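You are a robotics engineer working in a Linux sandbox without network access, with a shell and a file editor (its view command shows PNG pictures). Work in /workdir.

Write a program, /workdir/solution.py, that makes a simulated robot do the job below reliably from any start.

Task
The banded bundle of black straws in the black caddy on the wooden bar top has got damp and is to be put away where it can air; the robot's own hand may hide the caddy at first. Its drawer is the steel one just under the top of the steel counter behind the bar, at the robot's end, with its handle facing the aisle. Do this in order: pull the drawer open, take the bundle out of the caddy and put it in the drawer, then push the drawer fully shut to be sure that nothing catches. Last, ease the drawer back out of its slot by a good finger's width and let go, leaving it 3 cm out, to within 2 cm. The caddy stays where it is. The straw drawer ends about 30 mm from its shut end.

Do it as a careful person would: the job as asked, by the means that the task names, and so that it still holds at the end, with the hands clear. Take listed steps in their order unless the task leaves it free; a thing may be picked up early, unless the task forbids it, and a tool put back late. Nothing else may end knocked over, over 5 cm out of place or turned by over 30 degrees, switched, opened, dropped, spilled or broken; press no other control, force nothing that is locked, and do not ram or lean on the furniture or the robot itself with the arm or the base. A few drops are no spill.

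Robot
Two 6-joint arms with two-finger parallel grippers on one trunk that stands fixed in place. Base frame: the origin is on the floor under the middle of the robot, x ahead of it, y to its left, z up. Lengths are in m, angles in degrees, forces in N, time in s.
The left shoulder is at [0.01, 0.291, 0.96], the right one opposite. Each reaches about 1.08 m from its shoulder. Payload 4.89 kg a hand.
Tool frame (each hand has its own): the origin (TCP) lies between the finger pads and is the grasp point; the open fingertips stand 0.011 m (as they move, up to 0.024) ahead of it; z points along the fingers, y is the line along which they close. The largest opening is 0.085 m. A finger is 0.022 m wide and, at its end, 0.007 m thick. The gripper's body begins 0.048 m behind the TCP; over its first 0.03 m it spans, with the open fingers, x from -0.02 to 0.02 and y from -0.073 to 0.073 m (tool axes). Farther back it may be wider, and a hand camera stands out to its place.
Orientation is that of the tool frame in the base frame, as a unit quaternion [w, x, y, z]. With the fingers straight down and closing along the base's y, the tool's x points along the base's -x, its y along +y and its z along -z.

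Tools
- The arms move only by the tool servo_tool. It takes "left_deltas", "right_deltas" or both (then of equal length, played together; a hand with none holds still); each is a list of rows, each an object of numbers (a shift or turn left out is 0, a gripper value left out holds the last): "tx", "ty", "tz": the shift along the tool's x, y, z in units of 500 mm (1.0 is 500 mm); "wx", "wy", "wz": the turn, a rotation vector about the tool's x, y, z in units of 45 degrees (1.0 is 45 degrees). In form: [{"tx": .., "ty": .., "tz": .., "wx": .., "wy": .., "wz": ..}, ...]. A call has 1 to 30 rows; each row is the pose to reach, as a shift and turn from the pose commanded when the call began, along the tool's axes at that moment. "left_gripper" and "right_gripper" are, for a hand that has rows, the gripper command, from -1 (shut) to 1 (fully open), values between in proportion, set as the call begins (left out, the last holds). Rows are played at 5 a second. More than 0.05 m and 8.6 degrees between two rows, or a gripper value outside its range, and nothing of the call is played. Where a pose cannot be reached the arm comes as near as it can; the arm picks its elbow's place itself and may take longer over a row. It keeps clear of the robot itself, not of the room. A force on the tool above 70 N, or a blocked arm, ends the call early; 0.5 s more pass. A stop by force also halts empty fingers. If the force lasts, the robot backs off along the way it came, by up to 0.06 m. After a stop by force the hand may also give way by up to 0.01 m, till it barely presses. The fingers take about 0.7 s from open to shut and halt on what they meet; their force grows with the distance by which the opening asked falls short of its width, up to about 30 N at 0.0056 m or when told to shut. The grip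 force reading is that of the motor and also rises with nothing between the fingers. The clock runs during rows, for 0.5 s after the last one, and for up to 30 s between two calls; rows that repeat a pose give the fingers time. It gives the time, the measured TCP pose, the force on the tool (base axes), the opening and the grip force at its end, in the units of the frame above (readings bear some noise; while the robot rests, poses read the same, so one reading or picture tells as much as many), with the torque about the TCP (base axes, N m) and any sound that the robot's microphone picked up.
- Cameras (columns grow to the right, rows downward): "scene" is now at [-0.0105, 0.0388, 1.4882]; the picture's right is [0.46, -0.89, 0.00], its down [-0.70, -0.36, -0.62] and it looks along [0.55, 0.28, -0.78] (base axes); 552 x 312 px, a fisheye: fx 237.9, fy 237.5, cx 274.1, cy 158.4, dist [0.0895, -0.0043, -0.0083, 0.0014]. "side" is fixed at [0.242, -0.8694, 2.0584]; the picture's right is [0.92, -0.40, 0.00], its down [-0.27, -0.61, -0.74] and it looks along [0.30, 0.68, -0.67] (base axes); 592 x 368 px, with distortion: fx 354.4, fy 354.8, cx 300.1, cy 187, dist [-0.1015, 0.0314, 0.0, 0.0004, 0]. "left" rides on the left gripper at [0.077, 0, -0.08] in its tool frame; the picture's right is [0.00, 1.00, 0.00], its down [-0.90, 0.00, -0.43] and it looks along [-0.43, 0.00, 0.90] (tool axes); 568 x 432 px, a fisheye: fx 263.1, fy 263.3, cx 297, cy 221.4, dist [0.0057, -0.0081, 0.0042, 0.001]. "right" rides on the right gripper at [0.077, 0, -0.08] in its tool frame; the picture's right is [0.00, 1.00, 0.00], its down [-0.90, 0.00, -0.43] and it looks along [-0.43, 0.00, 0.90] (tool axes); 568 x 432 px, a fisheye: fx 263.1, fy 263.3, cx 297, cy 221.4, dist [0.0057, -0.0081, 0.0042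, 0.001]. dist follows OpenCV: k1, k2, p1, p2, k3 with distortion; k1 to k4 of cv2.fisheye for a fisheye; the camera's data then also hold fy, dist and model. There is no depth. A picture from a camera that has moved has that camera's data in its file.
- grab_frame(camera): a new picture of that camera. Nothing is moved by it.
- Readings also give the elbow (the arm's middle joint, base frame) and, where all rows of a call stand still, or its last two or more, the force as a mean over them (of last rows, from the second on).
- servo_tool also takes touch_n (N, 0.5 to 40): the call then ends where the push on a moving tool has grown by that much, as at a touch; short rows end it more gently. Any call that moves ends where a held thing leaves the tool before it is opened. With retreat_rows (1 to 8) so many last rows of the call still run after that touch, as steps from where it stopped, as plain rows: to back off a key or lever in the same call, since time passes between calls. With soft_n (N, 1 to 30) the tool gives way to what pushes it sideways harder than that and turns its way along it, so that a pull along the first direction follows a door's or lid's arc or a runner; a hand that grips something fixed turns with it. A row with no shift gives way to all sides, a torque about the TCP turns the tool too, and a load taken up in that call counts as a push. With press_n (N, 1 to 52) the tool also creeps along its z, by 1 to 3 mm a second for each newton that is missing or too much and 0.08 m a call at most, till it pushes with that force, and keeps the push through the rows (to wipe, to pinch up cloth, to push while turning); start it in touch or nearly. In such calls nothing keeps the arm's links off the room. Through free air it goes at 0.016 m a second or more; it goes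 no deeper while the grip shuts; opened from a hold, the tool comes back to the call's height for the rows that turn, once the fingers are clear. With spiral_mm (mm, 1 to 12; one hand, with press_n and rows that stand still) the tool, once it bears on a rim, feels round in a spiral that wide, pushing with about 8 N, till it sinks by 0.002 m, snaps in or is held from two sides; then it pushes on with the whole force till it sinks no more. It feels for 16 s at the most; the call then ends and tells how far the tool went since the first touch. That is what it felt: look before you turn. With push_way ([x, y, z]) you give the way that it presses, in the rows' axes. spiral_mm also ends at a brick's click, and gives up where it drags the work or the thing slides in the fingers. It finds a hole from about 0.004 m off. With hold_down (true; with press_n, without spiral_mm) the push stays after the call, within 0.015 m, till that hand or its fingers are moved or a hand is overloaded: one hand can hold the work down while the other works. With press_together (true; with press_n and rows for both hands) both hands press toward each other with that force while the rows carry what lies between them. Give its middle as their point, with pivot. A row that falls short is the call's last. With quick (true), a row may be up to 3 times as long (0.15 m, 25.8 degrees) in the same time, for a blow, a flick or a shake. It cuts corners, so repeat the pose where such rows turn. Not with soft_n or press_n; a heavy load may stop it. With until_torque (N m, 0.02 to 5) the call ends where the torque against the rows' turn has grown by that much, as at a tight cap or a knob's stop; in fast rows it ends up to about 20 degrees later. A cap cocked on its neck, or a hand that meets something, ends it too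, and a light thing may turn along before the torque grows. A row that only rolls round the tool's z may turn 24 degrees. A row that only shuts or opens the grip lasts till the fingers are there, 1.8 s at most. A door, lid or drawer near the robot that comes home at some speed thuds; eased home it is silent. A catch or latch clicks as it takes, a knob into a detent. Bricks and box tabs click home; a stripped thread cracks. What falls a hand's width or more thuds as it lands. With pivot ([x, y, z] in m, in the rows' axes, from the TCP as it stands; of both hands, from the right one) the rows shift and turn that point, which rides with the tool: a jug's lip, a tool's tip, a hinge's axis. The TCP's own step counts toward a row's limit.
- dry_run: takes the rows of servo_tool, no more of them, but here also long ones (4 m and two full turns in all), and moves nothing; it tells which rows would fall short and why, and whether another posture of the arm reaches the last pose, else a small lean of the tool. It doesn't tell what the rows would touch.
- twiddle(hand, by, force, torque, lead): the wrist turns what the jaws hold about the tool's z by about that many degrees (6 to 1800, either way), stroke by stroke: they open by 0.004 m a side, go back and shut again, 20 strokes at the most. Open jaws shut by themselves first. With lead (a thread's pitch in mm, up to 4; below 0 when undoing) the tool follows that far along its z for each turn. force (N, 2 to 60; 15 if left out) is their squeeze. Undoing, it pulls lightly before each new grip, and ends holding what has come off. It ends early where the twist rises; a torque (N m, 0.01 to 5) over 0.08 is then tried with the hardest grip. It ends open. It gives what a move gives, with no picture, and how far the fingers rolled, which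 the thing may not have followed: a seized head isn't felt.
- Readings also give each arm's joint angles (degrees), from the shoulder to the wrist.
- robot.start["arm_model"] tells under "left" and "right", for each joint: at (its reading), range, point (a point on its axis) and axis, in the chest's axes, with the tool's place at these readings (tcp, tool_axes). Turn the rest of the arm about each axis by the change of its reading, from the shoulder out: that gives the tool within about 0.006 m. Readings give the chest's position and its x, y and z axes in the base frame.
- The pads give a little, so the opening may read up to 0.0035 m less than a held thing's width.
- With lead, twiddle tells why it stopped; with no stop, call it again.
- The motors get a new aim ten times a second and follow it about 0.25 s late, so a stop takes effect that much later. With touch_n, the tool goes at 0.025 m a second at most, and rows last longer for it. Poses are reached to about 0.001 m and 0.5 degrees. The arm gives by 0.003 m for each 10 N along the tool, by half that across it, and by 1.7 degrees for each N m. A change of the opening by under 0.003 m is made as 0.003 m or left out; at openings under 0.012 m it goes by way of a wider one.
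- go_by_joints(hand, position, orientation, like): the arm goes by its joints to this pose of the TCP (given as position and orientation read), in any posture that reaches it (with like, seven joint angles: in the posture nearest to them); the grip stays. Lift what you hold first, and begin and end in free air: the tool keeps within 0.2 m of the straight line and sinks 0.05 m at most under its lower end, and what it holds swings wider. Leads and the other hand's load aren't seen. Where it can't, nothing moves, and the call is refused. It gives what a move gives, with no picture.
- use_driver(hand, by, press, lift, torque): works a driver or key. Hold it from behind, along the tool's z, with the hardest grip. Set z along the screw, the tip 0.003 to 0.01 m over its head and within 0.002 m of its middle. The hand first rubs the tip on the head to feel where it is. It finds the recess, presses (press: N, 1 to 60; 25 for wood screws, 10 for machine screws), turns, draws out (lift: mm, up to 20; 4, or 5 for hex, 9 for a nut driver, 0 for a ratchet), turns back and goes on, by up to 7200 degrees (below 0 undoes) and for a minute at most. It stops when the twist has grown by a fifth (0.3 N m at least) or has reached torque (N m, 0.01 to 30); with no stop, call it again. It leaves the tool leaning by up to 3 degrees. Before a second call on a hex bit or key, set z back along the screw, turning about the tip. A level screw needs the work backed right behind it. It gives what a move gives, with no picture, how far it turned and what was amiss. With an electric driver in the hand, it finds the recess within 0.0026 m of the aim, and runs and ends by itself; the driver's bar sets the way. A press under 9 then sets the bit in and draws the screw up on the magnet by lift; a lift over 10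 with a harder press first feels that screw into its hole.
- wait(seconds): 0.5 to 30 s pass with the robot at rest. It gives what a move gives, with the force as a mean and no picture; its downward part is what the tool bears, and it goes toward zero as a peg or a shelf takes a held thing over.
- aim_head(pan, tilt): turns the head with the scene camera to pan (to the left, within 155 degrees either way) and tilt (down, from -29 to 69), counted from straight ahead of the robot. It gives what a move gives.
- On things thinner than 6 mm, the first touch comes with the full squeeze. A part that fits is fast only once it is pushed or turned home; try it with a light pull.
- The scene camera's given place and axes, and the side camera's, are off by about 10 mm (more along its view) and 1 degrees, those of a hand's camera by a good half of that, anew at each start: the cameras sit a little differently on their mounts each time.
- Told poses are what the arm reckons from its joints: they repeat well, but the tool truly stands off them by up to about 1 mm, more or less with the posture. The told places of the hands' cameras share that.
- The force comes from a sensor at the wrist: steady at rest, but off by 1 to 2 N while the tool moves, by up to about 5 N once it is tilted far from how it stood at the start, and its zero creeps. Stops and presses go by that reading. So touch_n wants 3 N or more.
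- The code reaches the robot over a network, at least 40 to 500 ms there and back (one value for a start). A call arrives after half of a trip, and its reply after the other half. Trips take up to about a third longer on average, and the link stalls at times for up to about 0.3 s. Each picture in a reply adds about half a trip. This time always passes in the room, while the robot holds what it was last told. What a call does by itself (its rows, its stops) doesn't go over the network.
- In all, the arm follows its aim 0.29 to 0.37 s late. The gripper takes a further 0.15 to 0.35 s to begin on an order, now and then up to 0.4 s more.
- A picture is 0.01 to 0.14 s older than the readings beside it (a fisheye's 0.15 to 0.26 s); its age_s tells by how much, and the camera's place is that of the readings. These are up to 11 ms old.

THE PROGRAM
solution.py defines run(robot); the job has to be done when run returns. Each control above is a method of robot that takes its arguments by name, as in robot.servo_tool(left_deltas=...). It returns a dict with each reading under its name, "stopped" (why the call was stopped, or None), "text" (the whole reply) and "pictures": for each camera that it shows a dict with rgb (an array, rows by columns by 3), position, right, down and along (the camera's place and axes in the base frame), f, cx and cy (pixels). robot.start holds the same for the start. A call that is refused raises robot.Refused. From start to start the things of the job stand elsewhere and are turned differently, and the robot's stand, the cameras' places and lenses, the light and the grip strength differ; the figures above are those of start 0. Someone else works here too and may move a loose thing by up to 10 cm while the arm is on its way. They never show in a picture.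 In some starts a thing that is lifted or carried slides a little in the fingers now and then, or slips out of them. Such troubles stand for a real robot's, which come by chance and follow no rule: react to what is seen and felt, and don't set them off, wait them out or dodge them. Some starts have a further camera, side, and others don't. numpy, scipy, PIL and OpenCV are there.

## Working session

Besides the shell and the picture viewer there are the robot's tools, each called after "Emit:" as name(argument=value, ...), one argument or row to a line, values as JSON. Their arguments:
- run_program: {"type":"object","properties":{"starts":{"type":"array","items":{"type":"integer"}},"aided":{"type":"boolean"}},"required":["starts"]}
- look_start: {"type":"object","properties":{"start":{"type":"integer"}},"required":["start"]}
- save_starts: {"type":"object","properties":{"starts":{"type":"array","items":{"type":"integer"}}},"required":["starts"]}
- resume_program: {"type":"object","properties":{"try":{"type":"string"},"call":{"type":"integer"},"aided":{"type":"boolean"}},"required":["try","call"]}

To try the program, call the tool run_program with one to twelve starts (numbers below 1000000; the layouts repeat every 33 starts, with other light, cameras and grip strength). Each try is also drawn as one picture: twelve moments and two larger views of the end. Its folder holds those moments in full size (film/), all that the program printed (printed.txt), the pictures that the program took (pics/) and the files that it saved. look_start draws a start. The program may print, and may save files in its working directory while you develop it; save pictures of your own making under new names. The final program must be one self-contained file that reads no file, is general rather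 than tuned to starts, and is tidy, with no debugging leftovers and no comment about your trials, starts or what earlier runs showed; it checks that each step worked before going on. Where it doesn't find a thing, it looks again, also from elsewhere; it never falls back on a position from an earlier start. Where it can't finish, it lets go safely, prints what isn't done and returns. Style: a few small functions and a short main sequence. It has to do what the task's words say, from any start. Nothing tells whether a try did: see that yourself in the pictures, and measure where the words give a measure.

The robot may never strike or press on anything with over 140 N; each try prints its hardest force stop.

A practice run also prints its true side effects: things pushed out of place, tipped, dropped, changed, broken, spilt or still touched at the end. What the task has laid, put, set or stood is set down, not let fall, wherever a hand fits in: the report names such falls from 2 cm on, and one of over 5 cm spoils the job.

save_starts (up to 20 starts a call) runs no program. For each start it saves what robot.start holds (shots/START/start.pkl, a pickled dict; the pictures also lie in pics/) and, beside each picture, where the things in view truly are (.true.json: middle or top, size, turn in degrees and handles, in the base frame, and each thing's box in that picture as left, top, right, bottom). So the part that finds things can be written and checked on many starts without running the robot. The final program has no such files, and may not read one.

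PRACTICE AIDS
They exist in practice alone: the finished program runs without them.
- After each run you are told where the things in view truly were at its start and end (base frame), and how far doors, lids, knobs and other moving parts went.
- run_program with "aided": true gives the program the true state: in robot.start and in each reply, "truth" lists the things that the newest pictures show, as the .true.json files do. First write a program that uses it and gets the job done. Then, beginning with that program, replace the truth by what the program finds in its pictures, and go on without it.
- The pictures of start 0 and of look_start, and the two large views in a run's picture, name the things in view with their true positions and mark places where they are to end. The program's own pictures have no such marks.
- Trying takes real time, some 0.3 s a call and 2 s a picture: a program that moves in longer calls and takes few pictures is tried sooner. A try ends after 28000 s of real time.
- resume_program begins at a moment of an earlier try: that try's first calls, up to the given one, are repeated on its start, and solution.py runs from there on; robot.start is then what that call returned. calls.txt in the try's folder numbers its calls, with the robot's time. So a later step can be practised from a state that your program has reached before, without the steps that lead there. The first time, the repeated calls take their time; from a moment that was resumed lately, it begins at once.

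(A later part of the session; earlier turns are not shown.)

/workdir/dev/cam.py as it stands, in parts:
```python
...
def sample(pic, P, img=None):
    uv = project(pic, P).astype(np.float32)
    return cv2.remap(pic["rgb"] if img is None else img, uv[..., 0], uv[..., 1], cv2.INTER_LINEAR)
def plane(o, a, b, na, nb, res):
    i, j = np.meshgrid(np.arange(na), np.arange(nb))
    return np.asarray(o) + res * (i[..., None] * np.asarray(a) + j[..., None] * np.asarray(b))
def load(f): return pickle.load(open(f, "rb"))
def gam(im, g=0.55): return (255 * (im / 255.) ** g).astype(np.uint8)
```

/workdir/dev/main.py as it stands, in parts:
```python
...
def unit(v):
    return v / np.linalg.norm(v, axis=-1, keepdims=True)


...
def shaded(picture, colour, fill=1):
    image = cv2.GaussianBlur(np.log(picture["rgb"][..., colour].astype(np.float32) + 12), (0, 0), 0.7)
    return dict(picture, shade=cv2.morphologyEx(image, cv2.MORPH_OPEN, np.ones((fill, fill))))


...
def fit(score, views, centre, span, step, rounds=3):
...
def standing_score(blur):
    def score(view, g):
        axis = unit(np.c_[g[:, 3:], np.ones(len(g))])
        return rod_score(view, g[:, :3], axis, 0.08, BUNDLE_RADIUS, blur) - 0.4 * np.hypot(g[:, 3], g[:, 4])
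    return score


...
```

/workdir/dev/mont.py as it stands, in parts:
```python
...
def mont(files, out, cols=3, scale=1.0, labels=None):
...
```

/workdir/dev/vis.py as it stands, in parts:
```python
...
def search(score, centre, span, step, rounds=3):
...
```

```bash
cd /workdir/runs && tail -n +20 011_start37/log.txt | cut -c1-290; echo; grep -E "^#|STOP|HEARD| g: " 011_start33/log.txt | cut -c1-200; sed -n '/^29 /,/^70 /p' 011_start33/log.txt | cut -c1-110
```

```text
18 L t=41 10  p=[0.4032, 0.3355, 1.3508] op=0.0851 gf=0.1 F=[1.5, -0.7, -1.0] q=[-13.4, -33.0, 0.0, 93.2, 89.6, 83.5, -11.9] B=[0.839, 0.895, 1.209] tilt=0 yaw=-179.0 dr=0.3519  
19 L t=45 14  p=[0.4224, 0.7782, 1.4787] op=0.0851 gf=0.1 F=[1.9, -1.2, -0.7] q=[-81.1, -2.2, 0.0, 52.4, 58.8, 45.9, -77.4] B=[0.839, 0.895, 1.209] tilt=0 yaw=-179.0 dr=0.352  
20 look left
# caddy0 [ 0.8598  0.9165  1.1575 -0.0489] [0.7546]
# caddy1 [ 0.8598  0.9165  1.1575 14.9511] [0.6243]
21 L t=49 10  p=[0.7044, 0.8979, 1.3707] op=0.0851 gf=0.0 F=[1.8, -1.0, -1.4] q=[-57.6, 23.3, 0.0, 53.2, 118.7, 50.5, -35.0] B=[0.839, 0.895, 1.209] tilt=0 yaw=-179.0 dr=0.3522  
22 look left
23 L t=54 9  p=[0.798, 0.7989, 1.3026] op=0.0851 gf=0.1 F=[1.1, 0.9, 0.7] q=[-27.4, 30.2, 0.0, 66.2, 165.0, 122.8, 11.9] B=[0.839, 0.895, 1.209] tilt=0 yaw=-179.0 dr=0.3522  
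24 look left
25 L t=56 6  p=[0.7471, 0.8601, 1.2935] op=0.0851 gf=0.1 F=[1.5, -0.3, -0.8] q=[-48.2, 22.2, 0.0, 81.8, 178.2, 69.4, -5.6] B=[0.839, 0.895, 1.209] tilt=0 yaw=-179.0 dr=0.3523  
26 look left
# caddy2 [ 0.8618  0.9155  1.1575 -0.0489] [0.6678 0.3732 0.3903]
# rod [0.8408 0.894  1.257  0.05   0.0375] [0.55   0.7921 0.7415]
27 L t=59 1  p=[0.7726, 0.8591, 1.2771] op=0.0851 gf=0.0 F=[1.5, -0.7, -0.1] q=[-46.4, 25.4, 0.0, 79.1, 178.3, 70.8, -5.8] B=[0.839, 0.895, 1.209] tilt=0 yaw=-179.0 dr=0.3523  
28 L t=61 5  p=[0.8352, 0.8911, 1.2588] op=0.0851 gf=0.1 F=[1.5, -0.3, -0.5] q=[-44.3, 36.0, 0.0, 65.6, 176.0, 73.1, -4.5] B=[0.839, 0.895, 1.209] tilt=0 yaw=-179.0 dr=0.3524  
29 look left
30 L t=64 5 {g: 0.0471} p=[0.8355, 0.8916, 1.259] op=0.0474 gf=0.0 F=[1.5, -0.3, 0.4] q=[-44.3, 36.1, 0.0, 65.4, 176.0, 73.0, -4.5] B=[0.839, 0.895, 1.209] tilt=0 yaw=-179.0 dr=0.3524  
31 L t=66 5 {g: 0.0421} p=[0.8356, 0.8916, 1.2589] op=0.0422 gf=0.1 F=[1.6, -0.2, 0.1] q=[-44.3, 36.1, 0.0, 65.4, 176.0, 73.1, -4.5] B=[0.839, 0.895, 1.209] tilt=0 yaw=-179.0 dr=0.3524  
32 L t=69 5 {g: 0.0463} p=[0.8357, 0.8916, 1.2588] op=0.0464 gf=0.0 F=[1.5, 0.0, 0.0] q=[-44.3, 36.1, 0.0, 65.4, 175.9, 73.1, -4.5] B=[0.839, 0.895, 1.209] tilt=0 yaw=-179.0 dr=0.3524  
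33 L t=71 5 {g: 0.0413} p=[0.8349, 0.8911, 1.2587] op=0.0413 gf=0.1 F=[1.8, -0.1, -0.3] q=[-44.3, 36.0, 0.0, 65.6, 176.0, 73.0, -4.5] B=[0.839, 0.895, 1.209] tilt=0 yaw=-179.0 dr=0.3524  
34 L t=73 5 {g: 0.0454} p=[0.835, 0.8912, 1.2587] op=0.0451 gf=0.0 F=[1.4, -0.3, -0.4] q=[-44.3, 36.0, 0.0, 65.6, 176.0, 73.0, -4.5] B=[0.839, 0.895, 1.209] tilt=0 yaw=-179.0 dr=0.3524  
35 L t=76 5 {g: 0.0404} p=[0.8351, 0.8912, 1.2586] op=0.0403 gf=0.1 F=[1.5, -0.1, 0.0] q=[-44.3, 36.0, 0.0, 65.6, 176.0, 73.1, -4.5] B=[0.839, 0.895, 1.209] tilt=0 yaw=-178.0 dr=0.3524  
36 L t=78 5 {g: 0.0444} p=[0.8353, 0.8913, 1.2593] op=0.0445 gf=0.0 F=[1.9, -0.3, -0.6] q=[-44.3, 36.0, 0.0, 65.5, 175.9, 73.1, -4.5] B=[0.838, 0.895, 1.209] tilt=0 yaw=-178.0 dr=0.3524  
37 L t=80 5 {g: 0.0394} p=[0.8354, 0.8913, 1.2592] op=0.039 gf=0.1 F=[1.3, -0.1, -0.5] q=[-44.3, 36.1, 0.0, 65.5, 175.9, 73.1, -4.5] B=[0.839, 0.895, 1.209] tilt=0 yaw=-178.0 dr=0.3524  
38 L t=82 5 {g: 0.0431} p=[0.8355, 0.8913, 1.2591] op=0.0432 gf=0.0 F=[1.3, -0.5, -0.4] q=[-44.3, 36.1, 0.0, 65.5, 175.9, 73.1, -4.5] B=[0.838, 0.895, 1.209] tilt=0 yaw=-177.0 dr=0.3524  
39 L t=84 5 {g: 0.0381} p=[0.8355, 0.8913, 1.2591] op=0.0384 gf=0.1 F=[1.2, -0.3, -0.4] q=[-44.3, 36.1, 0.0, 65.4, 175.9, 73.1, -4.5] B=[0.839, 0.894, 1.209] tilt=0 yaw=-177.0 dr=0.3524  
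40 L t=87 5 {g: 0.0425} p=[0.8356, 0.8913, 1.259] op=0.0422 gf=0.1 F=[1.5, -0.5, -0.5] q=[-44.3, 36.1, 0.0, 65.4, 175.9, 73.1, -4.5] B=[0.838, 0.895, 1.209] tilt=0 yaw=-177.0 dr=0.3524  
41 L t=89 5 {g: 0.0375} p=[0.8357, 0.8914, 1.2589] op=0.0371 gf=0.0 F=[1.4, -0.6, -0.1] q=[-44.3, 36.1, 0.0, 65.4, 175.9, 73.1, -4.5] B=[0.839, 0.894, 1.209] tilt=1 yaw=-177.0 dr=0.3524  
42 L t=91 5 {g: 0.0412} p=[0.8357, 0.8916, 1.2588] op=0.0413 gf=0.0 F=[1.6, -0.6, -0.2] q=[-44.3, 36.1, 0.0, 65.4, 175.9, 73.1, -4.5] B=[0.838, 0.895, 1.209] tilt=0 yaw=-176.0 dr=0.3524  
43 L t=93 5 {g: 0.0362} p=[0.835, 0.8911, 1.2589] op=0.0365 gf=0.1 F=[1.0, -0.1, -0.2] q=[-44.3, 36.0, 0.0, 65.6, 176.0, 73.1, -4.6] B=[0.839, 0.894, 1.209] tilt=1 yaw=-176.0 dr=0.3524  
44 L t=96 5 {g: 0.0406} p=[0.8351, 0.8911, 1.2588] op=0.0403 gf=0.1 F=[1.1, -0.3, -0.2] q=[-44.3, 36.0, 0.0, 65.6, 176.0, 73.1, -4.6] B=[0.838, 0.895, 1.209] tilt=0 yaw=-176.0 dr=0.3524  
45 L t=98 5 {g: 0.0356} p=[0.8352, 0.8911, 1.2588] op=0.0365 gf=1.9 F=[1.3, -0.3, 0.2] q=[-44.3, 36.0, 0.0, 65.6, 176.0, 73.1, -4.6] B=[0.839, 0.893, 1.209] tilt=0 yaw=-176.0 dr=0.3524  
46 L t=100 5 {g: 0.0415} p=[0.835, 0.8921, 1.2588] op=0.0419 gf=0.1 F=[1.5, -0.7, -0.1] q=[-44.4, 36.0, 0.0, 65.6, 176.0, 73.0, -4.6] B=[0.839, 0.894, 1.209] tilt=0 yaw=-176.0 dr=0.3524  
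47 L t=102 5 {g: 0.0363} p=[0.835, 0.8921, 1.2588] op=0.0365 gf=0.7 F=[1.4, -0.3, 0.3] q=[-44.4, 36.0, 0.0, 65.6, 176.0, 73.0, -4.6] B=[0.839, 0.894, 1.209] tilt=0 yaw=-176.0 dr=0.3524  
48 L t=105 5 {g: 0.0332} p=[0.8351, 0.8921, 1.2588] op=0.0355 gf=11.2 F=[1.2, -0.7, 0.3] q=[-44.4, 36.0, 0.0, 65.5, 175.9, 73.0, -4.6] B=[0.839, 0.894, 1.209] tilt=0 yaw=-176.0 dr=0.3524  
49 L t=108 10  p=[0.8343, 0.8914, 1.4088] op=0.0355 gf=10.9 F=[1.7, 0.0, -0.9] q=[-44.2, 35.5, 0.0, 44.6, 154.9, 73.6, -4.3] B=[0.839, 0.894, 1.364] tilt=2 yaw=-175.0 dr=0.3524  
50 look left
51 L t=113 17  p=[0.5718, 0.4681, 1.3608] op=0.0355 gf=11.5 F=[1.2, -1.3, -1.4] q=[-43.7, -24.2, 0.0, 112.6, 146.5, 40.3, -25.1] B=[0.573, 0.468, 1.316] tilt=4 yaw=147.0 dr=0.3525  
52 L t=116 12  p=[0.5239, 0.3573, 1.0607] op=0.0355 gf=10.7 F=[0.8, -0.5, -0.5] q=[-13.0, -14.8, 0.0, 121.8, 125.7, 82.6, -81.9] B=[0.517, 0.396, 1.039] tilt=65 yaw=95.0 dr=0.3525  
53 L t=121 24  p=[0.5142, 0.2887, 0.9739] op=0.0355 gf=10.6 F=[0.8, 0.2, -0.6] q=[-0.6, -5.9, 0.0, 126.8, 136.1, 89.5, -175.1] B=[0.56, 0.293, 0.97] tilt=89 yaw=-82.0 dr=0.3525  
54 look left
55 L t=124 14  p=[0.5142, 0.2014, 0.9053] op=0.0349 gf=17.4 F=[-1.0, -1.0, 5.8] q=[13.1, 6.6, 0.0, 127.0, 148.7, 95.6, -165.1] B=[0.559, 0.204, 0.901] tilt=89 yaw=-85.0 dr=0.3526 STOP in row 9 (left hand): the force on the tool passed its limit at 86 N (the readings 
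56 L t=125 2 {touch_n: 4} p=[0.5147, 0.2011, 0.9049] op=0.0419 gf=1.5 F=[0.8, -0.6, 0.1] q=[13.1, 6.8, 0.0, 126.8, 148.5, 95.7, -165.3] B=[0.559, 0.203, 0.898] tilt=89 yaw=-86.0 dr=0.3528 STOP in row 1 (left hand): the force on the tool changed by as much as was asked; the c HEARD crack
57 L t=127 5 {g: 0.056} p=[0.5152, 0.2021, 0.9055] op=0.0563 gf=0.0 F=[0.4, -0.1, -0.3] q=[13.2, 6.8, 0.0, 126.5, 147.8, 96.1, -164.8] B=[0.559, 0.203, 0.898] tilt=89 yaw=-86.0 dr=0.3528  
58 L t=131 8  p=[0.5152, 0.2021, 1.1553] op=0.0563 gf=0.0 F=[0.4, -0.7, -0.6] q=[13.2, -7.6, 0.0, 100.3, 107.4, 96.2, -164.8] B=[0.559, 0.203, 0.898] tilt=89 yaw=-86.0 dr=0.3528  
59 look left
60 R t=138 30 {touch_n: 15} p=[0.5723, -0.0687, 0.7769] op=0.0096 gf=37.7 F=[-5.9, -5.1, 2.3] q=[2.2, 41.4, 0.0, 118.1, 162.4, 35.5, 3.3] B=[0.559, 0.203, 0.898] tilt=89 yaw=-86.0 dr=0.2052  
61 R t=146 30 {touch_n: 15} p=[0.5723, 0.0827, 0.7764] op=0.0096 gf=37.5 F=[-8.8, -5.6, 3.2] q=[17.7, 50.0, 0.0, 105.1, 177.8, 38.6, 28.0] B=[0.559, 0.203, 0.898] tilt=89 yaw=-86.0 dr=0.0541  
62 R t=148 7 {touch_n: 15} p=[0.5723, 0.1161, 0.7764] op=0.0096 gf=37.7 F=[-8.6, -5.2, 1.0] q=[20.8, 51.8, 0.0, 101.3, 179.0, 40.1, 32.2] B=[0.559, 0.203, 0.898] tilt=89 yaw=-86.0 dr=0.0206  
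63 R t=154 30 {touch_n: 20} p=[0.5723, 0.1366, 0.7765] op=0.0096 gf=37.8 F=[-5.6, -5.1, 2.0] q=[22.6, 53.1, 0.0, 98.8, 179.7, 40.8, 34.8] B=[0.559, 0.203, 0.898] tilt=89 yaw=-86.0 dr=-0.0 STOP in row 28 (right hand): the force on the tool changed by as much as was asked; the 
64 R t=158 11  p=[0.5724, 0.1091, 0.7765] op=0.0096 gf=37.4 F=[-7.4, 1.1, 2.3] q=[20.1, 51.6, 0.0, 102.1, 178.9, 39.4, 31.3] B=[0.559, 0.203, 0.898] tilt=89 yaw=-86.0 dr=0.0276  
65 R t=161 5 {g: 0.03} p=[0.5724, 0.109, 0.7765] op=0.0301 gf=0.1 F=[-2.8, -1.7, 2.3] q=[20.1, 51.5, 0.0, 102.1, 178.8, 39.5, 31.3] B=[0.559, 0.203, 0.898] tilt=89 yaw=-86.0 dr=0.0277  
66 R t=163 5  p=[0.5751, 0.0413, 0.8231] op=0.0301 gf=0.0 F=[-2.7, -2.1, 2.2] q=[13.7, 41.8, 0.0, 109.8, 169.5, 37.3, 21.0] B=[0.559, 0.203, 0.898] tilt=89 yaw=-86.0 dr=0.0277  
67 R t=164 3  p=[0.6034, -0.0379, 0.8138] op=0.0301 gf=0.0 F=[-2.8, -2.2, 2.9] q=[1.5, 51.0, 0.0, 112.7, 177.9, 15.4, 14.8] B=[0.559, 0.203, 0.898] tilt=89 yaw=-86.0 dr=0.0277  
68 look right
69 R t=167 5  p=[0.6062, 0.0358, 0.8453] op=0.0301 gf=0.1 F=[-2.3, -2.1, 1.7] q=[15.1, 37.5, 0.0, 104.5, 158.2, 47.6, 23.6] B=[0.559, 0.203, 0.898] tilt=89 yaw=-86.0 dr=0.0277  
70 look right
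# near [ 0.5725  0.1093  0.7755 -2.    ] [0.942  0.9834]
# out 0.02850106740226871

# far [ 0.6763 -0.0575  0.7823  0.    ] [0.969 0.968]
# near [ 0.6775 -0.0605  0.7837  2.    ] [0.9527 0.975 ]
11 R t=19 2 {touch_n: 5} p=[0.6771, -0.0617, 0.784] op=0.0384 gf=0.0 F=[1.7, -0.5, 0.0] q=[2.4, 47.3, 0.0, 98.7, 146.1, 35.0, 0.5] B=[1.0, 0.529, 1.209] tilt=0 yaw=-179.0 dr=-0.0 STOP in row 2 (right 
13 R t=22 5 {soft_n: 3, g: 0.0} p=[0.6775, -0.0687, 0.7819] op=0.0096 gf=25.0 F=[3.3, -1.8, 1.0] q=[1.8, 47.2, 0.0, 99.0, 145.6, 35.4, 0.1] B=[1.0, 0.529, 1.209] tilt=0 yaw=-179.0 dr=-0.0  
# caddy0 [ 1.0126  0.5429  1.1575 -0.0977] [0.8624]
# caddy1 [ 1.0201  0.5429  1.1575 -0.0977] [0.7699]
# caddy2 [  1.0061   0.5439   1.1575 -15.0977] [0.5287 0.3309 0.4206]
# rod [0.9691 0.5279 1.257  0.     0.    ] [0.2202 0.1709 0.8137]
72 L t=150 2 {touch_n: 4} p=[0.618, -0.114, 0.7771] op=0.0285 gf=9.9 F=[-0.3, 0.3, 1.3] q=[36.6, 48.4, 0.0, 81.7, 142.5, 98.9, -144.4] B=[0.666, -0.113, 0.739] tilt=89 yaw=-52.0 dr=0.3512 STOP in row 
79 R t=178 30 {touch_n: 20} p=[0.6776, -0.0705, 0.783] op=0.0096 gf=24.4 F=[2.0, -0.9, 1.0] q=[1.7, 47.1, 0.0, 100.0, 148.2, 35.3, 1.5] B=[0.666, 0.232, 0.738] tilt=89 yaw=-88.0 dr=-0.0 STOP in row 29
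# near [ 0.6799 -0.0897  0.7837  1.    ] [0.9343 0.9797]
# out 0.029245738521771012
29 look left
30 L t=58 5 {g: 0.0471} p=[0.9631, 0.5269, 1.2579] op=0.0471 gf=0.1 F=[0.8, 0.6, 0.0] q=[-19.7, 36.3, 0.0, 65.
31 L t=60 5 {g: 0.0421} p=[0.9632, 0.5268, 1.2578] op=0.0423 gf=0.1 F=[0.9, 0.7, 0.0] q=[-19.7, 36.3, 0.0, 65.
32 L t=62 5 {g: 0.0464} p=[0.9632, 0.5278, 1.2576] op=0.0465 gf=0.2 F=[1.2, 0.4, 0.0] q=[-19.8, 36.3, 0.0, 65.
33 L t=64 5 {g: 0.0414} p=[0.9633, 0.5277, 1.2583] op=0.0411 gf=0.0 F=[0.6, 0.5, -0.2] q=[-19.7, 36.3, 0.0, 65
34 L t=66 5 {g: 0.0452} p=[0.9635, 0.5276, 1.2582] op=0.0453 gf=0.0 F=[0.8, 0.7, -0.3] q=[-19.7, 36.3, 0.0, 64
35 L t=68 5 {g: 0.0402} p=[0.9636, 0.5275, 1.2582] op=0.0405 gf=0.1 F=[0.6, 0.2, 0.3] q=[-19.7, 36.3, 0.0, 64.
36 L t=70 5 {g: 0.0446} p=[0.9625, 0.5269, 1.2583] op=0.0444 gf=0.1 F=[1.4, 0.7, 0.0] q=[-19.7, 36.3, 0.0, 65.
37 L t=73 5 {g: 0.0396} p=[0.9627, 0.5268, 1.2582] op=0.0393 gf=0.1 F=[1.0, 0.6, 0.5] q=[-19.7, 36.3, 0.0, 65.
38 L t=75 5 {g: 0.0434} p=[0.9627, 0.5274, 1.258] op=0.0432 gf=0.1 F=[1.1, 0.4, -0.1] q=[-19.8, 36.3, 0.0, 65.
39 L t=77 5 {g: 0.0384} p=[0.9628, 0.5273, 1.258] op=0.0384 gf=0.2 F=[1.1, 0.5, -0.1] q=[-19.8, 36.3, 0.0, 65.
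40 L t=79 5 {g: 0.0425} p=[0.963, 0.5272, 1.2579] op=0.0423 gf=0.0 F=[1.2, 0.4, 0.2] q=[-19.8, 36.3, 0.0, 65.1
41 L t=81 5 {g: 0.0375} p=[0.9633, 0.5273, 1.2578] op=0.0372 gf=0.2 F=[1.3, 0.3, -0.1] q=[-19.7, 36.4, 0.0, 65
42 L t=84 5 {g: 0.0413} p=[0.9634, 0.5271, 1.2577] op=0.0411 gf=0.1 F=[1.5, 0.6, 0.2] q=[-19.7, 36.4, 0.0, 65.
43 L t=86 5 {g: 0.0363} p=[0.9632, 0.5278, 1.2579] op=0.0363 gf=0.0 F=[0.8, 0.1, 0.0] q=[-19.8, 36.4, 0.0, 65.
44 L t=88 5 {g: 0.0404} p=[0.9634, 0.5276, 1.2578] op=0.0405 gf=0.1 F=[0.8, 0.3, 0.4] q=[-19.8, 36.4, 0.0, 65.
45 L t=90 5 {g: 0.0354} p=[0.9635, 0.5275, 1.2578] op=0.0351 gf=0.0 F=[1.2, 0.5, 0.2] q=[-19.8, 36.4, 0.0, 65.
46 L t=92 5 {g: 0.0392} p=[0.9626, 0.5274, 1.2578] op=0.0393 gf=0.0 F=[0.9, 0.4, 0.4] q=[-19.8, 36.3, 0.0, 65.
47 L t=94 5 {g: 0.0342} p=[0.9627, 0.5272, 1.2578] op=0.0345 gf=0.0 F=[0.9, 0.0, 0.3] q=[-19.7, 36.3, 0.0, 65.
48 L t=96 5 {g: 0.0386} p=[0.963, 0.5276, 1.2582] op=0.0384 gf=0.1 F=[1.0, 0.1, 0.2] q=[-19.8, 36.3, 0.0, 65.1
49 L t=99 5 {g: 0.0336} p=[0.9632, 0.5275, 1.2582] op=0.0333 gf=0.1 F=[0.8, 0.4, 0.3] q=[-19.8, 36.3, 0.0, 65.
50 L t=101 5 {g: 0.0374} p=[0.9633, 0.5273, 1.2581] op=0.0372 gf=0.0 F=[0.8, 0.1, 0.6] q=[-19.7, 36.3, 0.0, 65
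51 L t=103 5 {g: 0.0324} p=[0.9634, 0.5272, 1.2581] op=0.0324 gf=0.1 F=[0.7, 0.6, 0.4] q=[-19.7, 36.3, 0.0, 65
52 L t=105 5 {g: 0.0365} p=[0.9632, 0.528, 1.258] op=0.0363 gf=0.0 F=[1.0, -0.1, 0.2] q=[-19.8, 36.3, 0.0, 65.
53 L t=107 5 {g: 0.0315} p=[0.9634, 0.5279, 1.258] op=0.0312 gf=0.1 F=[1.3, 0.1, 0.4] q=[-19.8, 36.3, 0.0, 65.
54 L t=109 5 {g: 0.0353} p=[0.9635, 0.5277, 1.258] op=0.0351 gf=0.0 F=[1.1, -0.1, 0.9] q=[-19.8, 36.4, 0.0, 65
55 L t=112 5 {g: 0.0303} p=[0.9636, 0.5274, 1.2578] op=0.0303 gf=0.0 F=[1.0, 0.1, 0.8] q=[-19.7, 36.4, 0.0, 65
56 L t=114 5 {g: 0.0344} p=[0.9637, 0.5273, 1.2578] op=0.0345 gf=0.1 F=[1.2, -0.1, 0.3] q=[-19.7, 36.4, 0.0, 6
57 L t=116 5 {g: 0.0294} p=[0.9628, 0.5269, 1.258] op=0.0291 gf=0.2 F=[0.7, 0.4, 0.3] q=[-19.7, 36.3, 0.0, 65.
58 L t=118 5 {g: 0.0332} p=[0.9627, 0.5279, 1.2577] op=0.0333 gf=0.0 F=[1.5, 0.2, 0.3] q=[-19.8, 36.2, 0.0, 65
59 L t=120 5 {g: 0.0282} p=[0.9628, 0.5277, 1.2577] op=0.0285 gf=0.1 F=[1.2, 0.4, -0.1] q=[-19.8, 36.3, 0.0, 6
60 L t=122 5 {g: 0.0326} p=[0.9629, 0.5276, 1.2577] op=0.0324 gf=0.0 F=[1.0, 0.2, 0.1] q=[-19.8, 36.3, 0.0, 65
61 L t=124 5 {g: 0.0276} p=[0.963, 0.5274, 1.2577] op=0.0279 gf=1.3 F=[1.4, 0.3, 0.5] q=[-19.7, 36.3, 0.0, 65.
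62 L t=126 5 {g: 0.0329} p=[0.9631, 0.527, 1.2578] op=0.0327 gf=0.0 F=[1.0, -0.1, 0.0] q=[-19.7, 36.3, 0.0, 65
63 L t=128 5 {g: 0.0277} p=[0.9632, 0.5269, 1.2578] op=0.0285 gf=1.4 F=[1.2, 0.1, 0.7] q=[-19.7, 36.3, 0.0, 65
64 L t=130 5 {g: 0.0246} p=[0.9631, 0.5279, 1.2579] op=0.0279 gf=9.9 F=[1.4, 0.1, 0.1] q=[-19.8, 36.3, 0.0, 65
65 L t=133 10  p=[0.9632, 0.5272, 1.4077] op=0.0279 gf=9.7 F=[1.4, 0.2, 0.0] q=[-19.7, 36.1, 0.0, 43.3, 153.5,
66 look left
67 L t=137 14  p=[0.6773, 0.2626, 1.3593] op=0.0279 gf=9.8 F=[0.6, 1.3, 0.5] q=[-2.4, -5.0, 0.0, 100.3, 165.2,
68 L t=140 12  p=[0.6269, 0.1502, 1.0607] op=0.0279 gf=9.7 F=[-0.4, 0.6, -0.1] q=[13.5, 9.0, 0.0, 99.6, 128.3,
69 L t=146 24  p=[0.6166, -0.1138, 0.9605] op=0.0279 gf=9.2 F=[-0.9, 0.1, -0.7] q=[36.6, 35.7, 0.0, 74.1, 122.
70 look left
```

View /workdir/runs/011_start37/film.png

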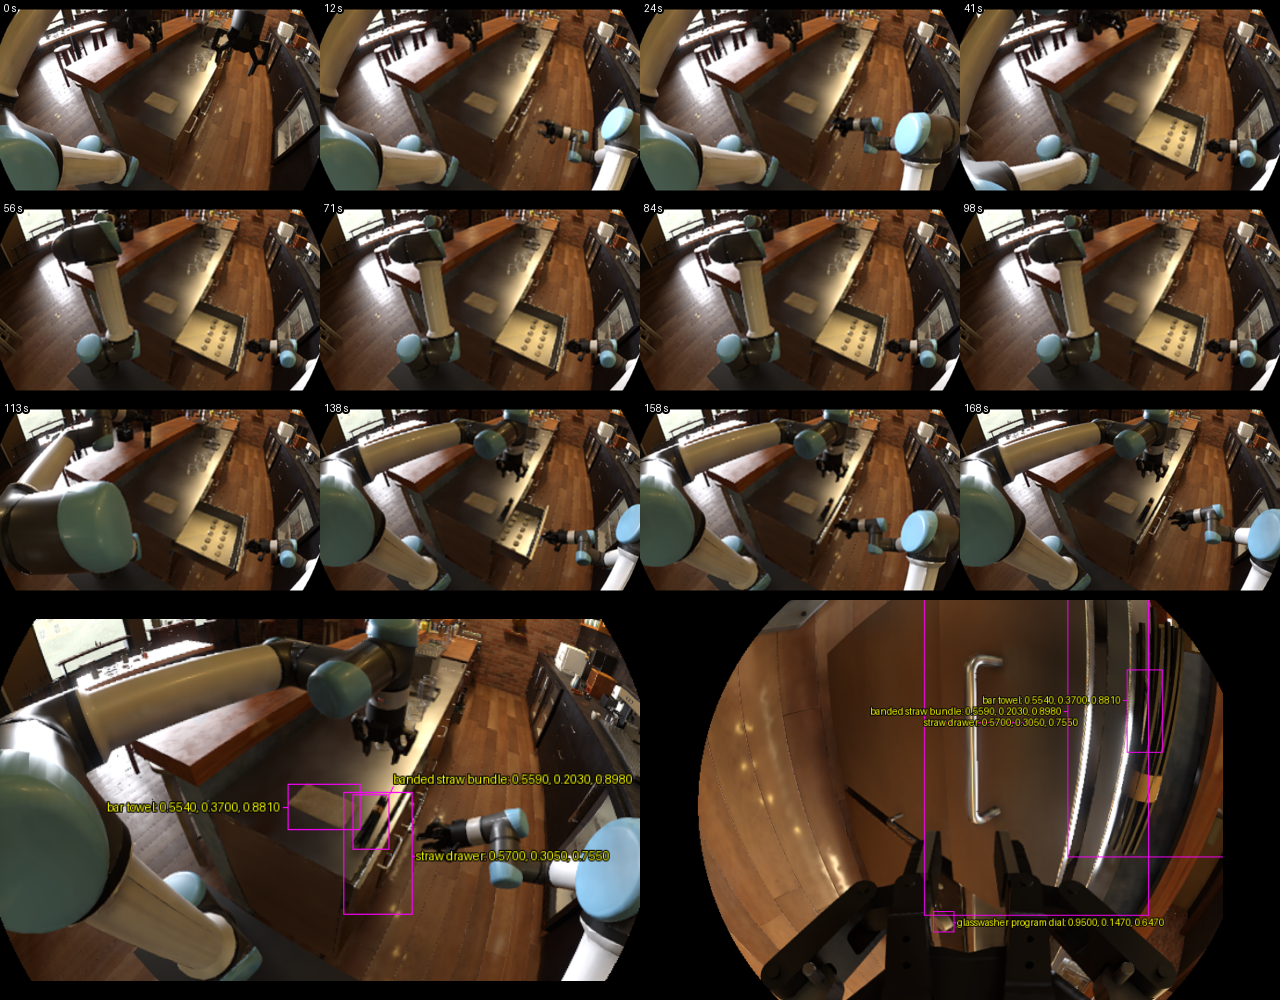

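```bash
cd /workdir/runs && sed -n '17,32p' 011_start33/log.txt | cut -c1-250; cd ../dev; python - <<'E'
from cam import *; from mont import mont
import glob
fs=sorted(glob.glob('../runs/011_start33/v*_left.pkl'))
ims=[gam(load(f)['pic']['rgb']) for f in fs]
mont(ims,'/tmp/a.png',3,0.8,[f[-14:] for f in fs])
E
```

```text
15 R t=30 22 {soft_n: 6} p=[0.6769, -0.4206, 0.7815] op=0.0096 gf=24.8 F=[-0.9, 4.4, 0.6] q=[-29.7, 43.4, 0.0, 94.3, 101.6, 45.0, -45.7] B=[1.0, 0.529, 1.209] tilt=0 yaw=-179.0 dr=0.3513  
16 L t=33 11  p=[0.5577, -0.0986, 1.1196] op=0.0852 gf=0.0 F=[0.3, 0.0, -0.1] q=[35.5, 30.7, 0.0, 54.0, 84.5, 90.3, 15.4] B=[1.0, 0.529, 1.209] tilt=0 yaw=-179.0 dr=0.3514  
17 look left
18 L t=36 10  p=[0.5079, 0.1333, 1.3482] op=0.0852 gf=0.0 F=[0.7, 0.7, -0.3] q=[23.1, -6.2, 0.0, 77.1, 98.9, 100.9, 20.4] B=[1.0, 0.529, 1.209] tilt=0 yaw=-179.0 dr=0.3515  
19 L t=40 14  p=[0.5269, 0.5714, 1.4808] op=0.0852 gf=0.0 F=[0.4, -0.2, 0.1] q=[-50.9, -13.6, 0.0, 68.3, 86.6, 56.7, -41.1] B=[1.0, 0.529, 1.209] tilt=0 yaw=-179.0 dr=0.3515  
20 look left
# caddy0 [ 1.0126  0.5429  1.1575 -0.0977] [0.8624]
# caddy1 [ 1.0201  0.5429  1.1575 -0.0977] [0.7699]
21 L t=44 11  p=[0.8724, 0.5916, 1.3707] op=0.0852 gf=0.1 F=[0.3, 0.4, 0.1] q=[-32.1, 28.1, 0.0, 46.3, 117.5, 51.2, -34.0] B=[1.0, 0.529, 1.209] tilt=0 yaw=-179.0 dr=0.3515  
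22 look left
23 L t=48 9  p=[0.9142, 0.463, 1.3021] op=0.0852 gf=0.1 F=[1.4, 0.2, -0.1] q=[-3.2, 34.0, 0.0, 60.3, 162.9, 122.4, 11.6] B=[1.0, 0.529, 1.209] tilt=0 yaw=-179.0 dr=0.3515  
24 look left
25 L t=50 6  p=[0.8948, 0.5375, 1.2945] op=0.0852 gf=0.0 F=[1.3, 0.0, 0.8] q=[-22.8, 25.8, 0.0, 76.3, 176.2, 70.3, -5.4] B=[1.0, 0.529, 1.209] tilt=0 yaw=-179.0 dr=0.3515  
26 look left
# caddy2 [  1.0061   0.5439   1.1575 -15.0977] [0.5287 0.3309 0.4206]
# rod [0.9691 0.5279 1.257  0.     0.    ] [0.2202 0.1709 0.8137]
```

View /tmp/a.png

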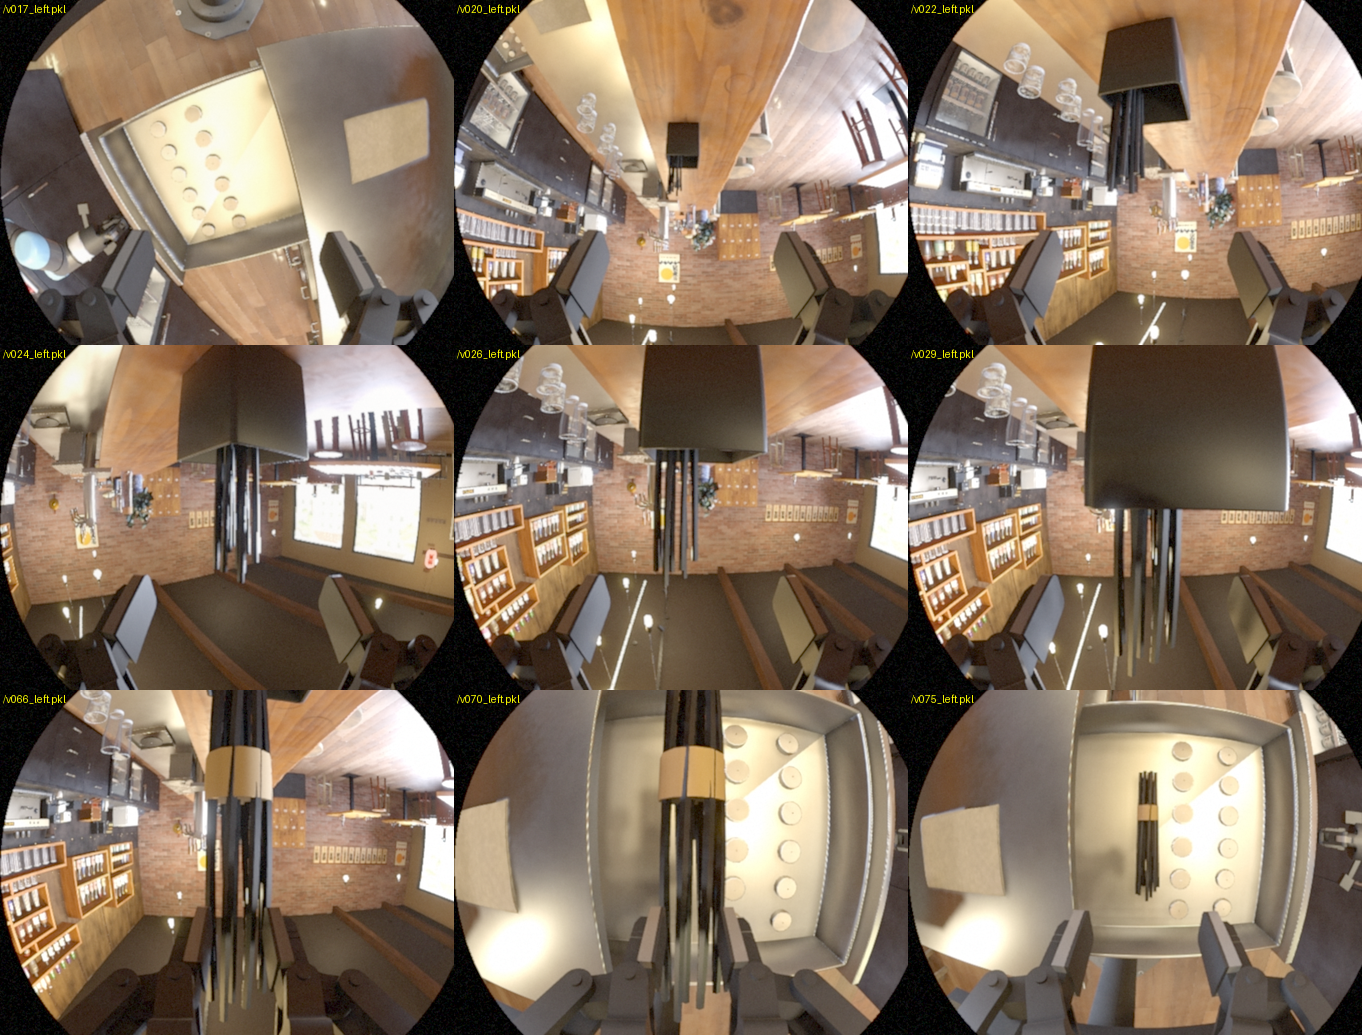

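```bash
cd /workdir/dev && cat > t2.py <<'E'
from cam import *; from mont import mont
import glob, main as M
M.note=lambda *a:None
np.set_printoptions(precision=3,suppress=True,linewidth=200)
ims=[];lab=[]
for d in sorted(glob.glob('../runs/01[01]_start*')):
    D=[load(f'{d}/v0{n}_left.pkl') for n in (22,24,26)]
    b=[t for t in D[0]['truth'] if t['name']=='banded straw bundle'][0]; c=np.array(b['centre'])
    views=[M.shaded(x['pic'],0,9) for x in D]
    rod,sc=M.fit(M.standing_score(0.004),views,[*c[:2],1.257,0,0],[0.008,0.008,0,0,0],[0.002,0.002,1,1,1])
    print(d[-7:],(rod[:2]-c[:2])*1000,sc,[l.strip() for l in open(d+'/log.txt') if l.startswith('# rod')],c)
    for x in D:
        p=x['pic']; f=M.unit((c-p['position'])*[1,1,0]); s=np.cross(f,M.Z)
        ims.append(gam(sample(p,plane(c*[1,1,0]+1.34*M.Z-0.07*s,s,-M.Z,140,150,0.001)))); lab.append(d[-2:])
mont(ims,'/tmp/a.png',9,1,lab)
E
python t2.py
```

```text
start11 [ 1. -1.] [0.521 0.714 0.815] ['# rod [ 0.8911  0.5458  1.257  -0.0375  0.0625] [0.5189 0.8282 0.7822]'] [0.889 0.545 1.209]
start12 [-1.5  0. ] [0.504 0.72  0.812] ['# rod [ 0.9227  0.4771  1.257   0.025  -0.05  ] [0.5517 0.7975 0.7798]'] [0.921 0.478 1.209]
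start13 [-1.   1.5] [0.47  0.61  0.823] ['# rod [ 0.9422  0.486   1.257  -0.1625 -0.0125] [0.5467 0.8266 0.7382]'] [0.938 0.484 1.209]
start14 [-3.5  2. ] [0.569 0.585 0.748] ['# rod [0.9636 0.5808 1.257  0.0125 0.075 ] [0.6347 0.7052 0.7967]'] [0.965 0.578 1.209]
start15 [-4.  -4.5] [0.69  0.711 0.721] ['# rod [ 0.936   0.5741  1.257  -0.0125 -0.0625] [0.7428 0.7003 0.789 ]'] [0.939 0.576 1.209]
start16 [2.  1.5] [0.324 0.579 0.747] ['# rod [0.9235 0.53   1.257  0.     0.075 ] [0.4627 0.7487 0.7425]'] [0.922 0.528 1.209]
start17 [ 4.5 -1.5] [0.677 0.769 0.877] ['# rod [0.8435 0.6948 1.257  0.     0.    ] [0.669  0.761  0.8964]'] [0.839 0.696 1.209]
start18 [-2.  8.] [0.751 0.623 0.852] ['# rod [ 0.8855  0.4836  1.257  -0.075   0.0625] [0.7762 0.8834 0.7639]'] [0.884 0.478 1.209]
start19 [0.5 2.5] [0.522 0.716 0.837] ['# rod [ 0.8183  0.4318  1.257  -0.025   0.0625] [0.5252 0.8023 0.89  ]'] [0.815 0.428 1.209]
start33 [-2.5 -0.5] [0.478 0.696 0.634] ['# rod [0.9691 0.5279 1.257  0.     0.    ] [0.2202 0.1709 0.8137]'] [1.    0.529 1.209]
start34 [-2.5  1. ] [0.693 0.75  0.868] ['# rod [ 0.669   0.6291  1.257   0.05   -0.0125] [0.7303 0.7447 0.8803]'] [0.674 0.628 1.209]
start35 [-1.5 -0.5] [0.613 0.639 0.697] ['# rod [ 1.003   0.4783  1.257   0.0125 -0.1125] [0.5697 0.7944 0.7464]'] [1.    0.478 1.209]
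start36 [-2.5 -1.5] [0.732 0.763 0.879] ['# rod [ 0.6413  0.5773  1.257   0.075  -0.0125] [0.727  0.7978 0.8553]'] [0.647 0.578 1.209]
start37 [ 2.  -1.5] [0.486 0.747 0.798] ['# rod [0.8408 0.894  1.257  0.05   0.0375] [0.55   0.7921 0.7415]'] [0.839 0.895 1.209]
start38 [ 0.  -0.5] [0.289 0.714 0.822] ['# rod [0.896  0.4295 1.257  0.025  0.075 ] [0.2589 0.8231 0.8048]'] [0.894 0.428 1.209]
start42 [-2.  5.] [0.452 0.542 0.619] ['# rod [ 0.9365  0.5074  1.257  -0.0375 -0.05  ] [0.4973 0.5547 0.6662]'] [0.939 0.503 1.209]
```

View /tmp/a.png

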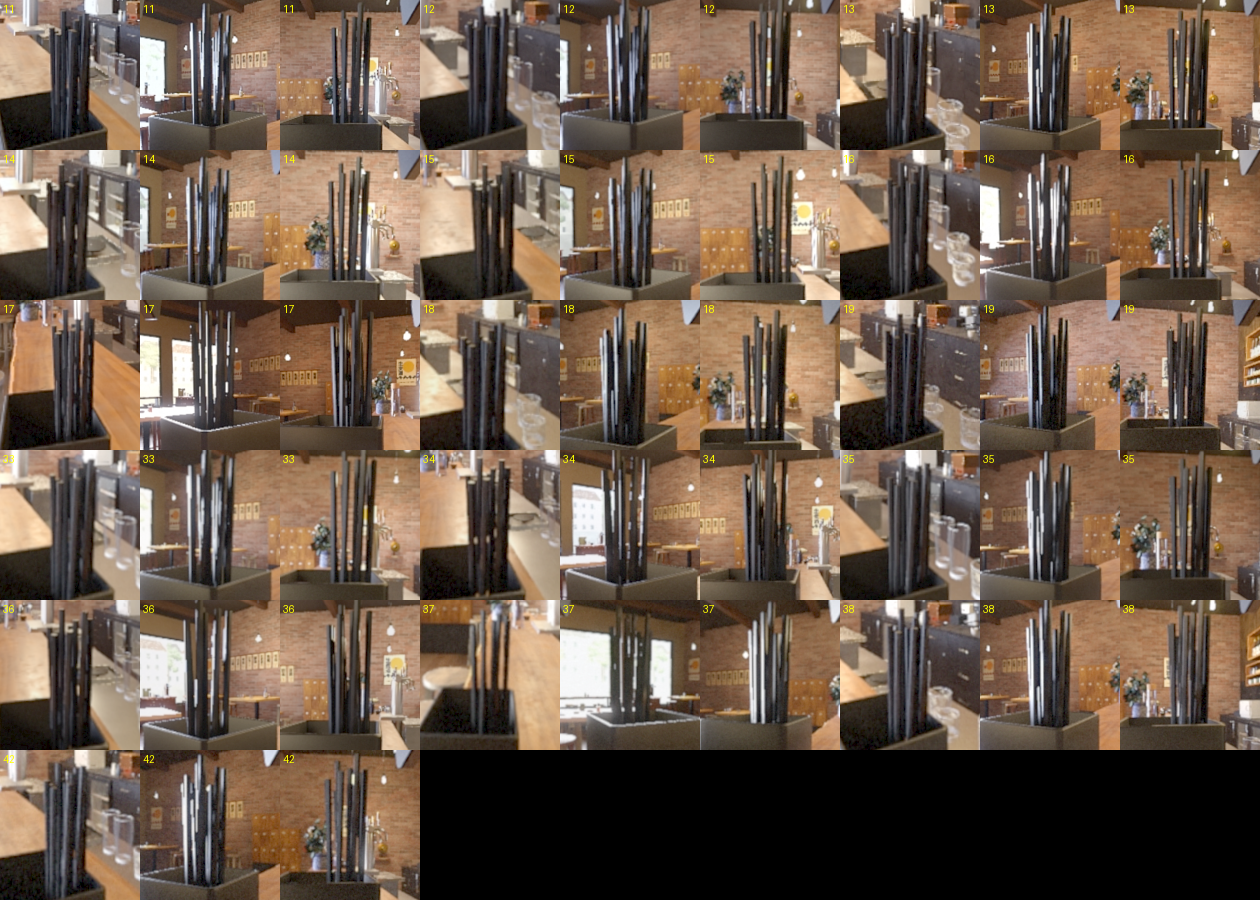

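```bash
cd /workdir/dev && cat > slide.py <<'E'
import re,glob,sys,numpy as np
for d in sorted(glob.glob(sys.argv[1])):
    out=[]
    for l in open(d+'/log.txt'):
        m=re.search(r' L t=.* p=(\[.*?\]) op=(\S+) gf=(\S+) .* B=(\[.*?\]) tilt=(\S+)',l)
        if m and float(m[3])>2.5:
            out.append(f"{np.linalg.norm(np.array(eval(m[1]))-eval(m[4]))*1000:.0f}/{float(m[3]):.0f}N/{m[5]}")
    print(d[-11:],' '.join(out))
E
python slide.py '../runs/01[01]_start*'
```

```text
010_start11 50/7N/0 50/7N/0 50/7N/5 50/7N/66 50/6N/89 50/6N/88 50/6N/89
010_start12 49/6N/1 49/7N/1 49/6N/5 48/5N/66 48/4N/89 49/4N/89 48/4N/89
010_start13 50/11N/0 49/11N/1 50/11N/5 50/11N/65 52/11N/90 52/11N/90 53/10N/90
010_start14 50/6N/1 50/6N/1 49/6N/5 50/6N/65 49/7N/90 49/6N/90 49/5N/89
011_start15 50/8N/1 50/8N/1 50/8N/6 51/8N/66 52/8N/91 52/8N/91 52/4N/89
011_start16 49/7N/0 49/7N/0 49/7N/5 49/6N/66 51/6N/89 51/6N/89 51/6N/89
011_start17 50/8N/0 51/8N/4 55/8N/1 55/8N/62 55/8N/86 55/8N/86 55/8N/87
011_start18 50/9N/0 49/9N/1 50/10N/5 48/8N/66 49/9N/89 48/9N/89 48/9N/89
011_start19 49/7N/1 49/7N/0 49/8N/5 48/7N/66 48/7N/90 47/7N/90 48/7N/90
011_start33 61/10N/0 62/10N/0 61/10N/5 62/10N/66 61/9N/90 61/10N/90 61/10N/89
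011_start34 51/7N/0 51/8N/1 51/8N/5 51/7N/67 51/7N/90 51/7N/90 50/3N/89
011_start35 49/11N/0 49/11N/0 49/10N/4 49/9N/65 48/9N/89 48/9N/89 48/8N/89
011_start36 51/10N/0 51/10N/0 51/10N/5 51/10N/66 51/10N/90 50/11N/90 50/4N/89
011_start37 50/11N/0 45/11N/2 45/12N/4 45/11N/65 46/11N/89 45/17N/89
011_start38 50/8N/0 49/6N/0 50/6N/4 49/6N/65 50/4N/89 49/4N/89 49/4N/89
011_start42 50/7N/0 51/8N/0 50/8N/5 50/8N/66 51/7N/90 51/8N/90 50/7N/89
```

Emit:
run_program(
  starts=[9],
  aided=true,
)

```text
start 9: the program ran to its end; ended at 138 s after 64 calls; force stops 0; side effects: none; picture: runs/012_start9/film.png
truly, at the start (base frame, m): straw drawer middle [0.67, 0.032, 0.755], slid to 0.0 (shut 0.0, open 0.36); banded straw bundle middle [0.939, 0.503, 1.209], turned -179.0 degrees
truly, at the end (base frame, m): straw drawer middle [0.67, 0.004, 0.755], slid to 0.0281 (shut 0.0, open 0.36); banded straw bundle middle [0.665, 0.112, 0.738], turned -88.0 degrees; tea light middle [0.701, -0.048, 0.727], turned -178.0 degrees; tea light middle [0.76, -0.049, 0.727], turned -180.0 degrees; tea light middle [0.64, -0.049, 0.727], turned -176.0 degrees; tea light middle [0.82, -0.048, 0.727], turned -176.0 degrees; tea light middle [0.58, -0.048, 0.727], turned 172.0 degrees; bar towel middle [0.654, 0.07, 0.881], its own corners [[0.711, 0.171, 0.881], [0.708, 0.17, 0.883], [0.707, -0.029, 0.883], [0.709, -0.03, 0.881]], 55% lying open; tea light middle [0.521, -0.048, 0.727], turned 179.0 degrees; tea light middle [0.7, 0.041, 0.727], turned -178.0 degrees; tea light middle [0.76, 0.041, 0.727], turned -173.0 degrees; tea light middle [0.64, 0.041, 0.727], turned -177.0 degrees; tea light middle [0.82, 0.042, 0.727], turned 179.0 degrees; tea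 light middle [0.58, 0.042, 0.727], turned -177.0 degrees; tea light middle [0.52, 0.042, 0.727], turned -180.0 degrees; glasswasher program dial middle [1.05, -0.153, 0.647], turned to 0.0 degrees (shut 0.0, open 240.0)
truly, parts that move: straw drawer slides from 0 (shut) to 360 (open) mm: 0 at the start, 0 to 352.4 on the way, 28.1 at the end; glasswasher program dial turns from 0 (shut) to 240 (open) degrees: 0 at the start, 0 to 0 on the way, 0 at the end; glasswasher power button slides from 0 (shut) to 2 (open) mm: -0 at the start, -0 to -0 on the way, -0 at the end; cleaning cupboard door turns from 0 (shut) to 100 (open) degrees: 0 at the start, 0 to 0 on the way, 0 at the end
```

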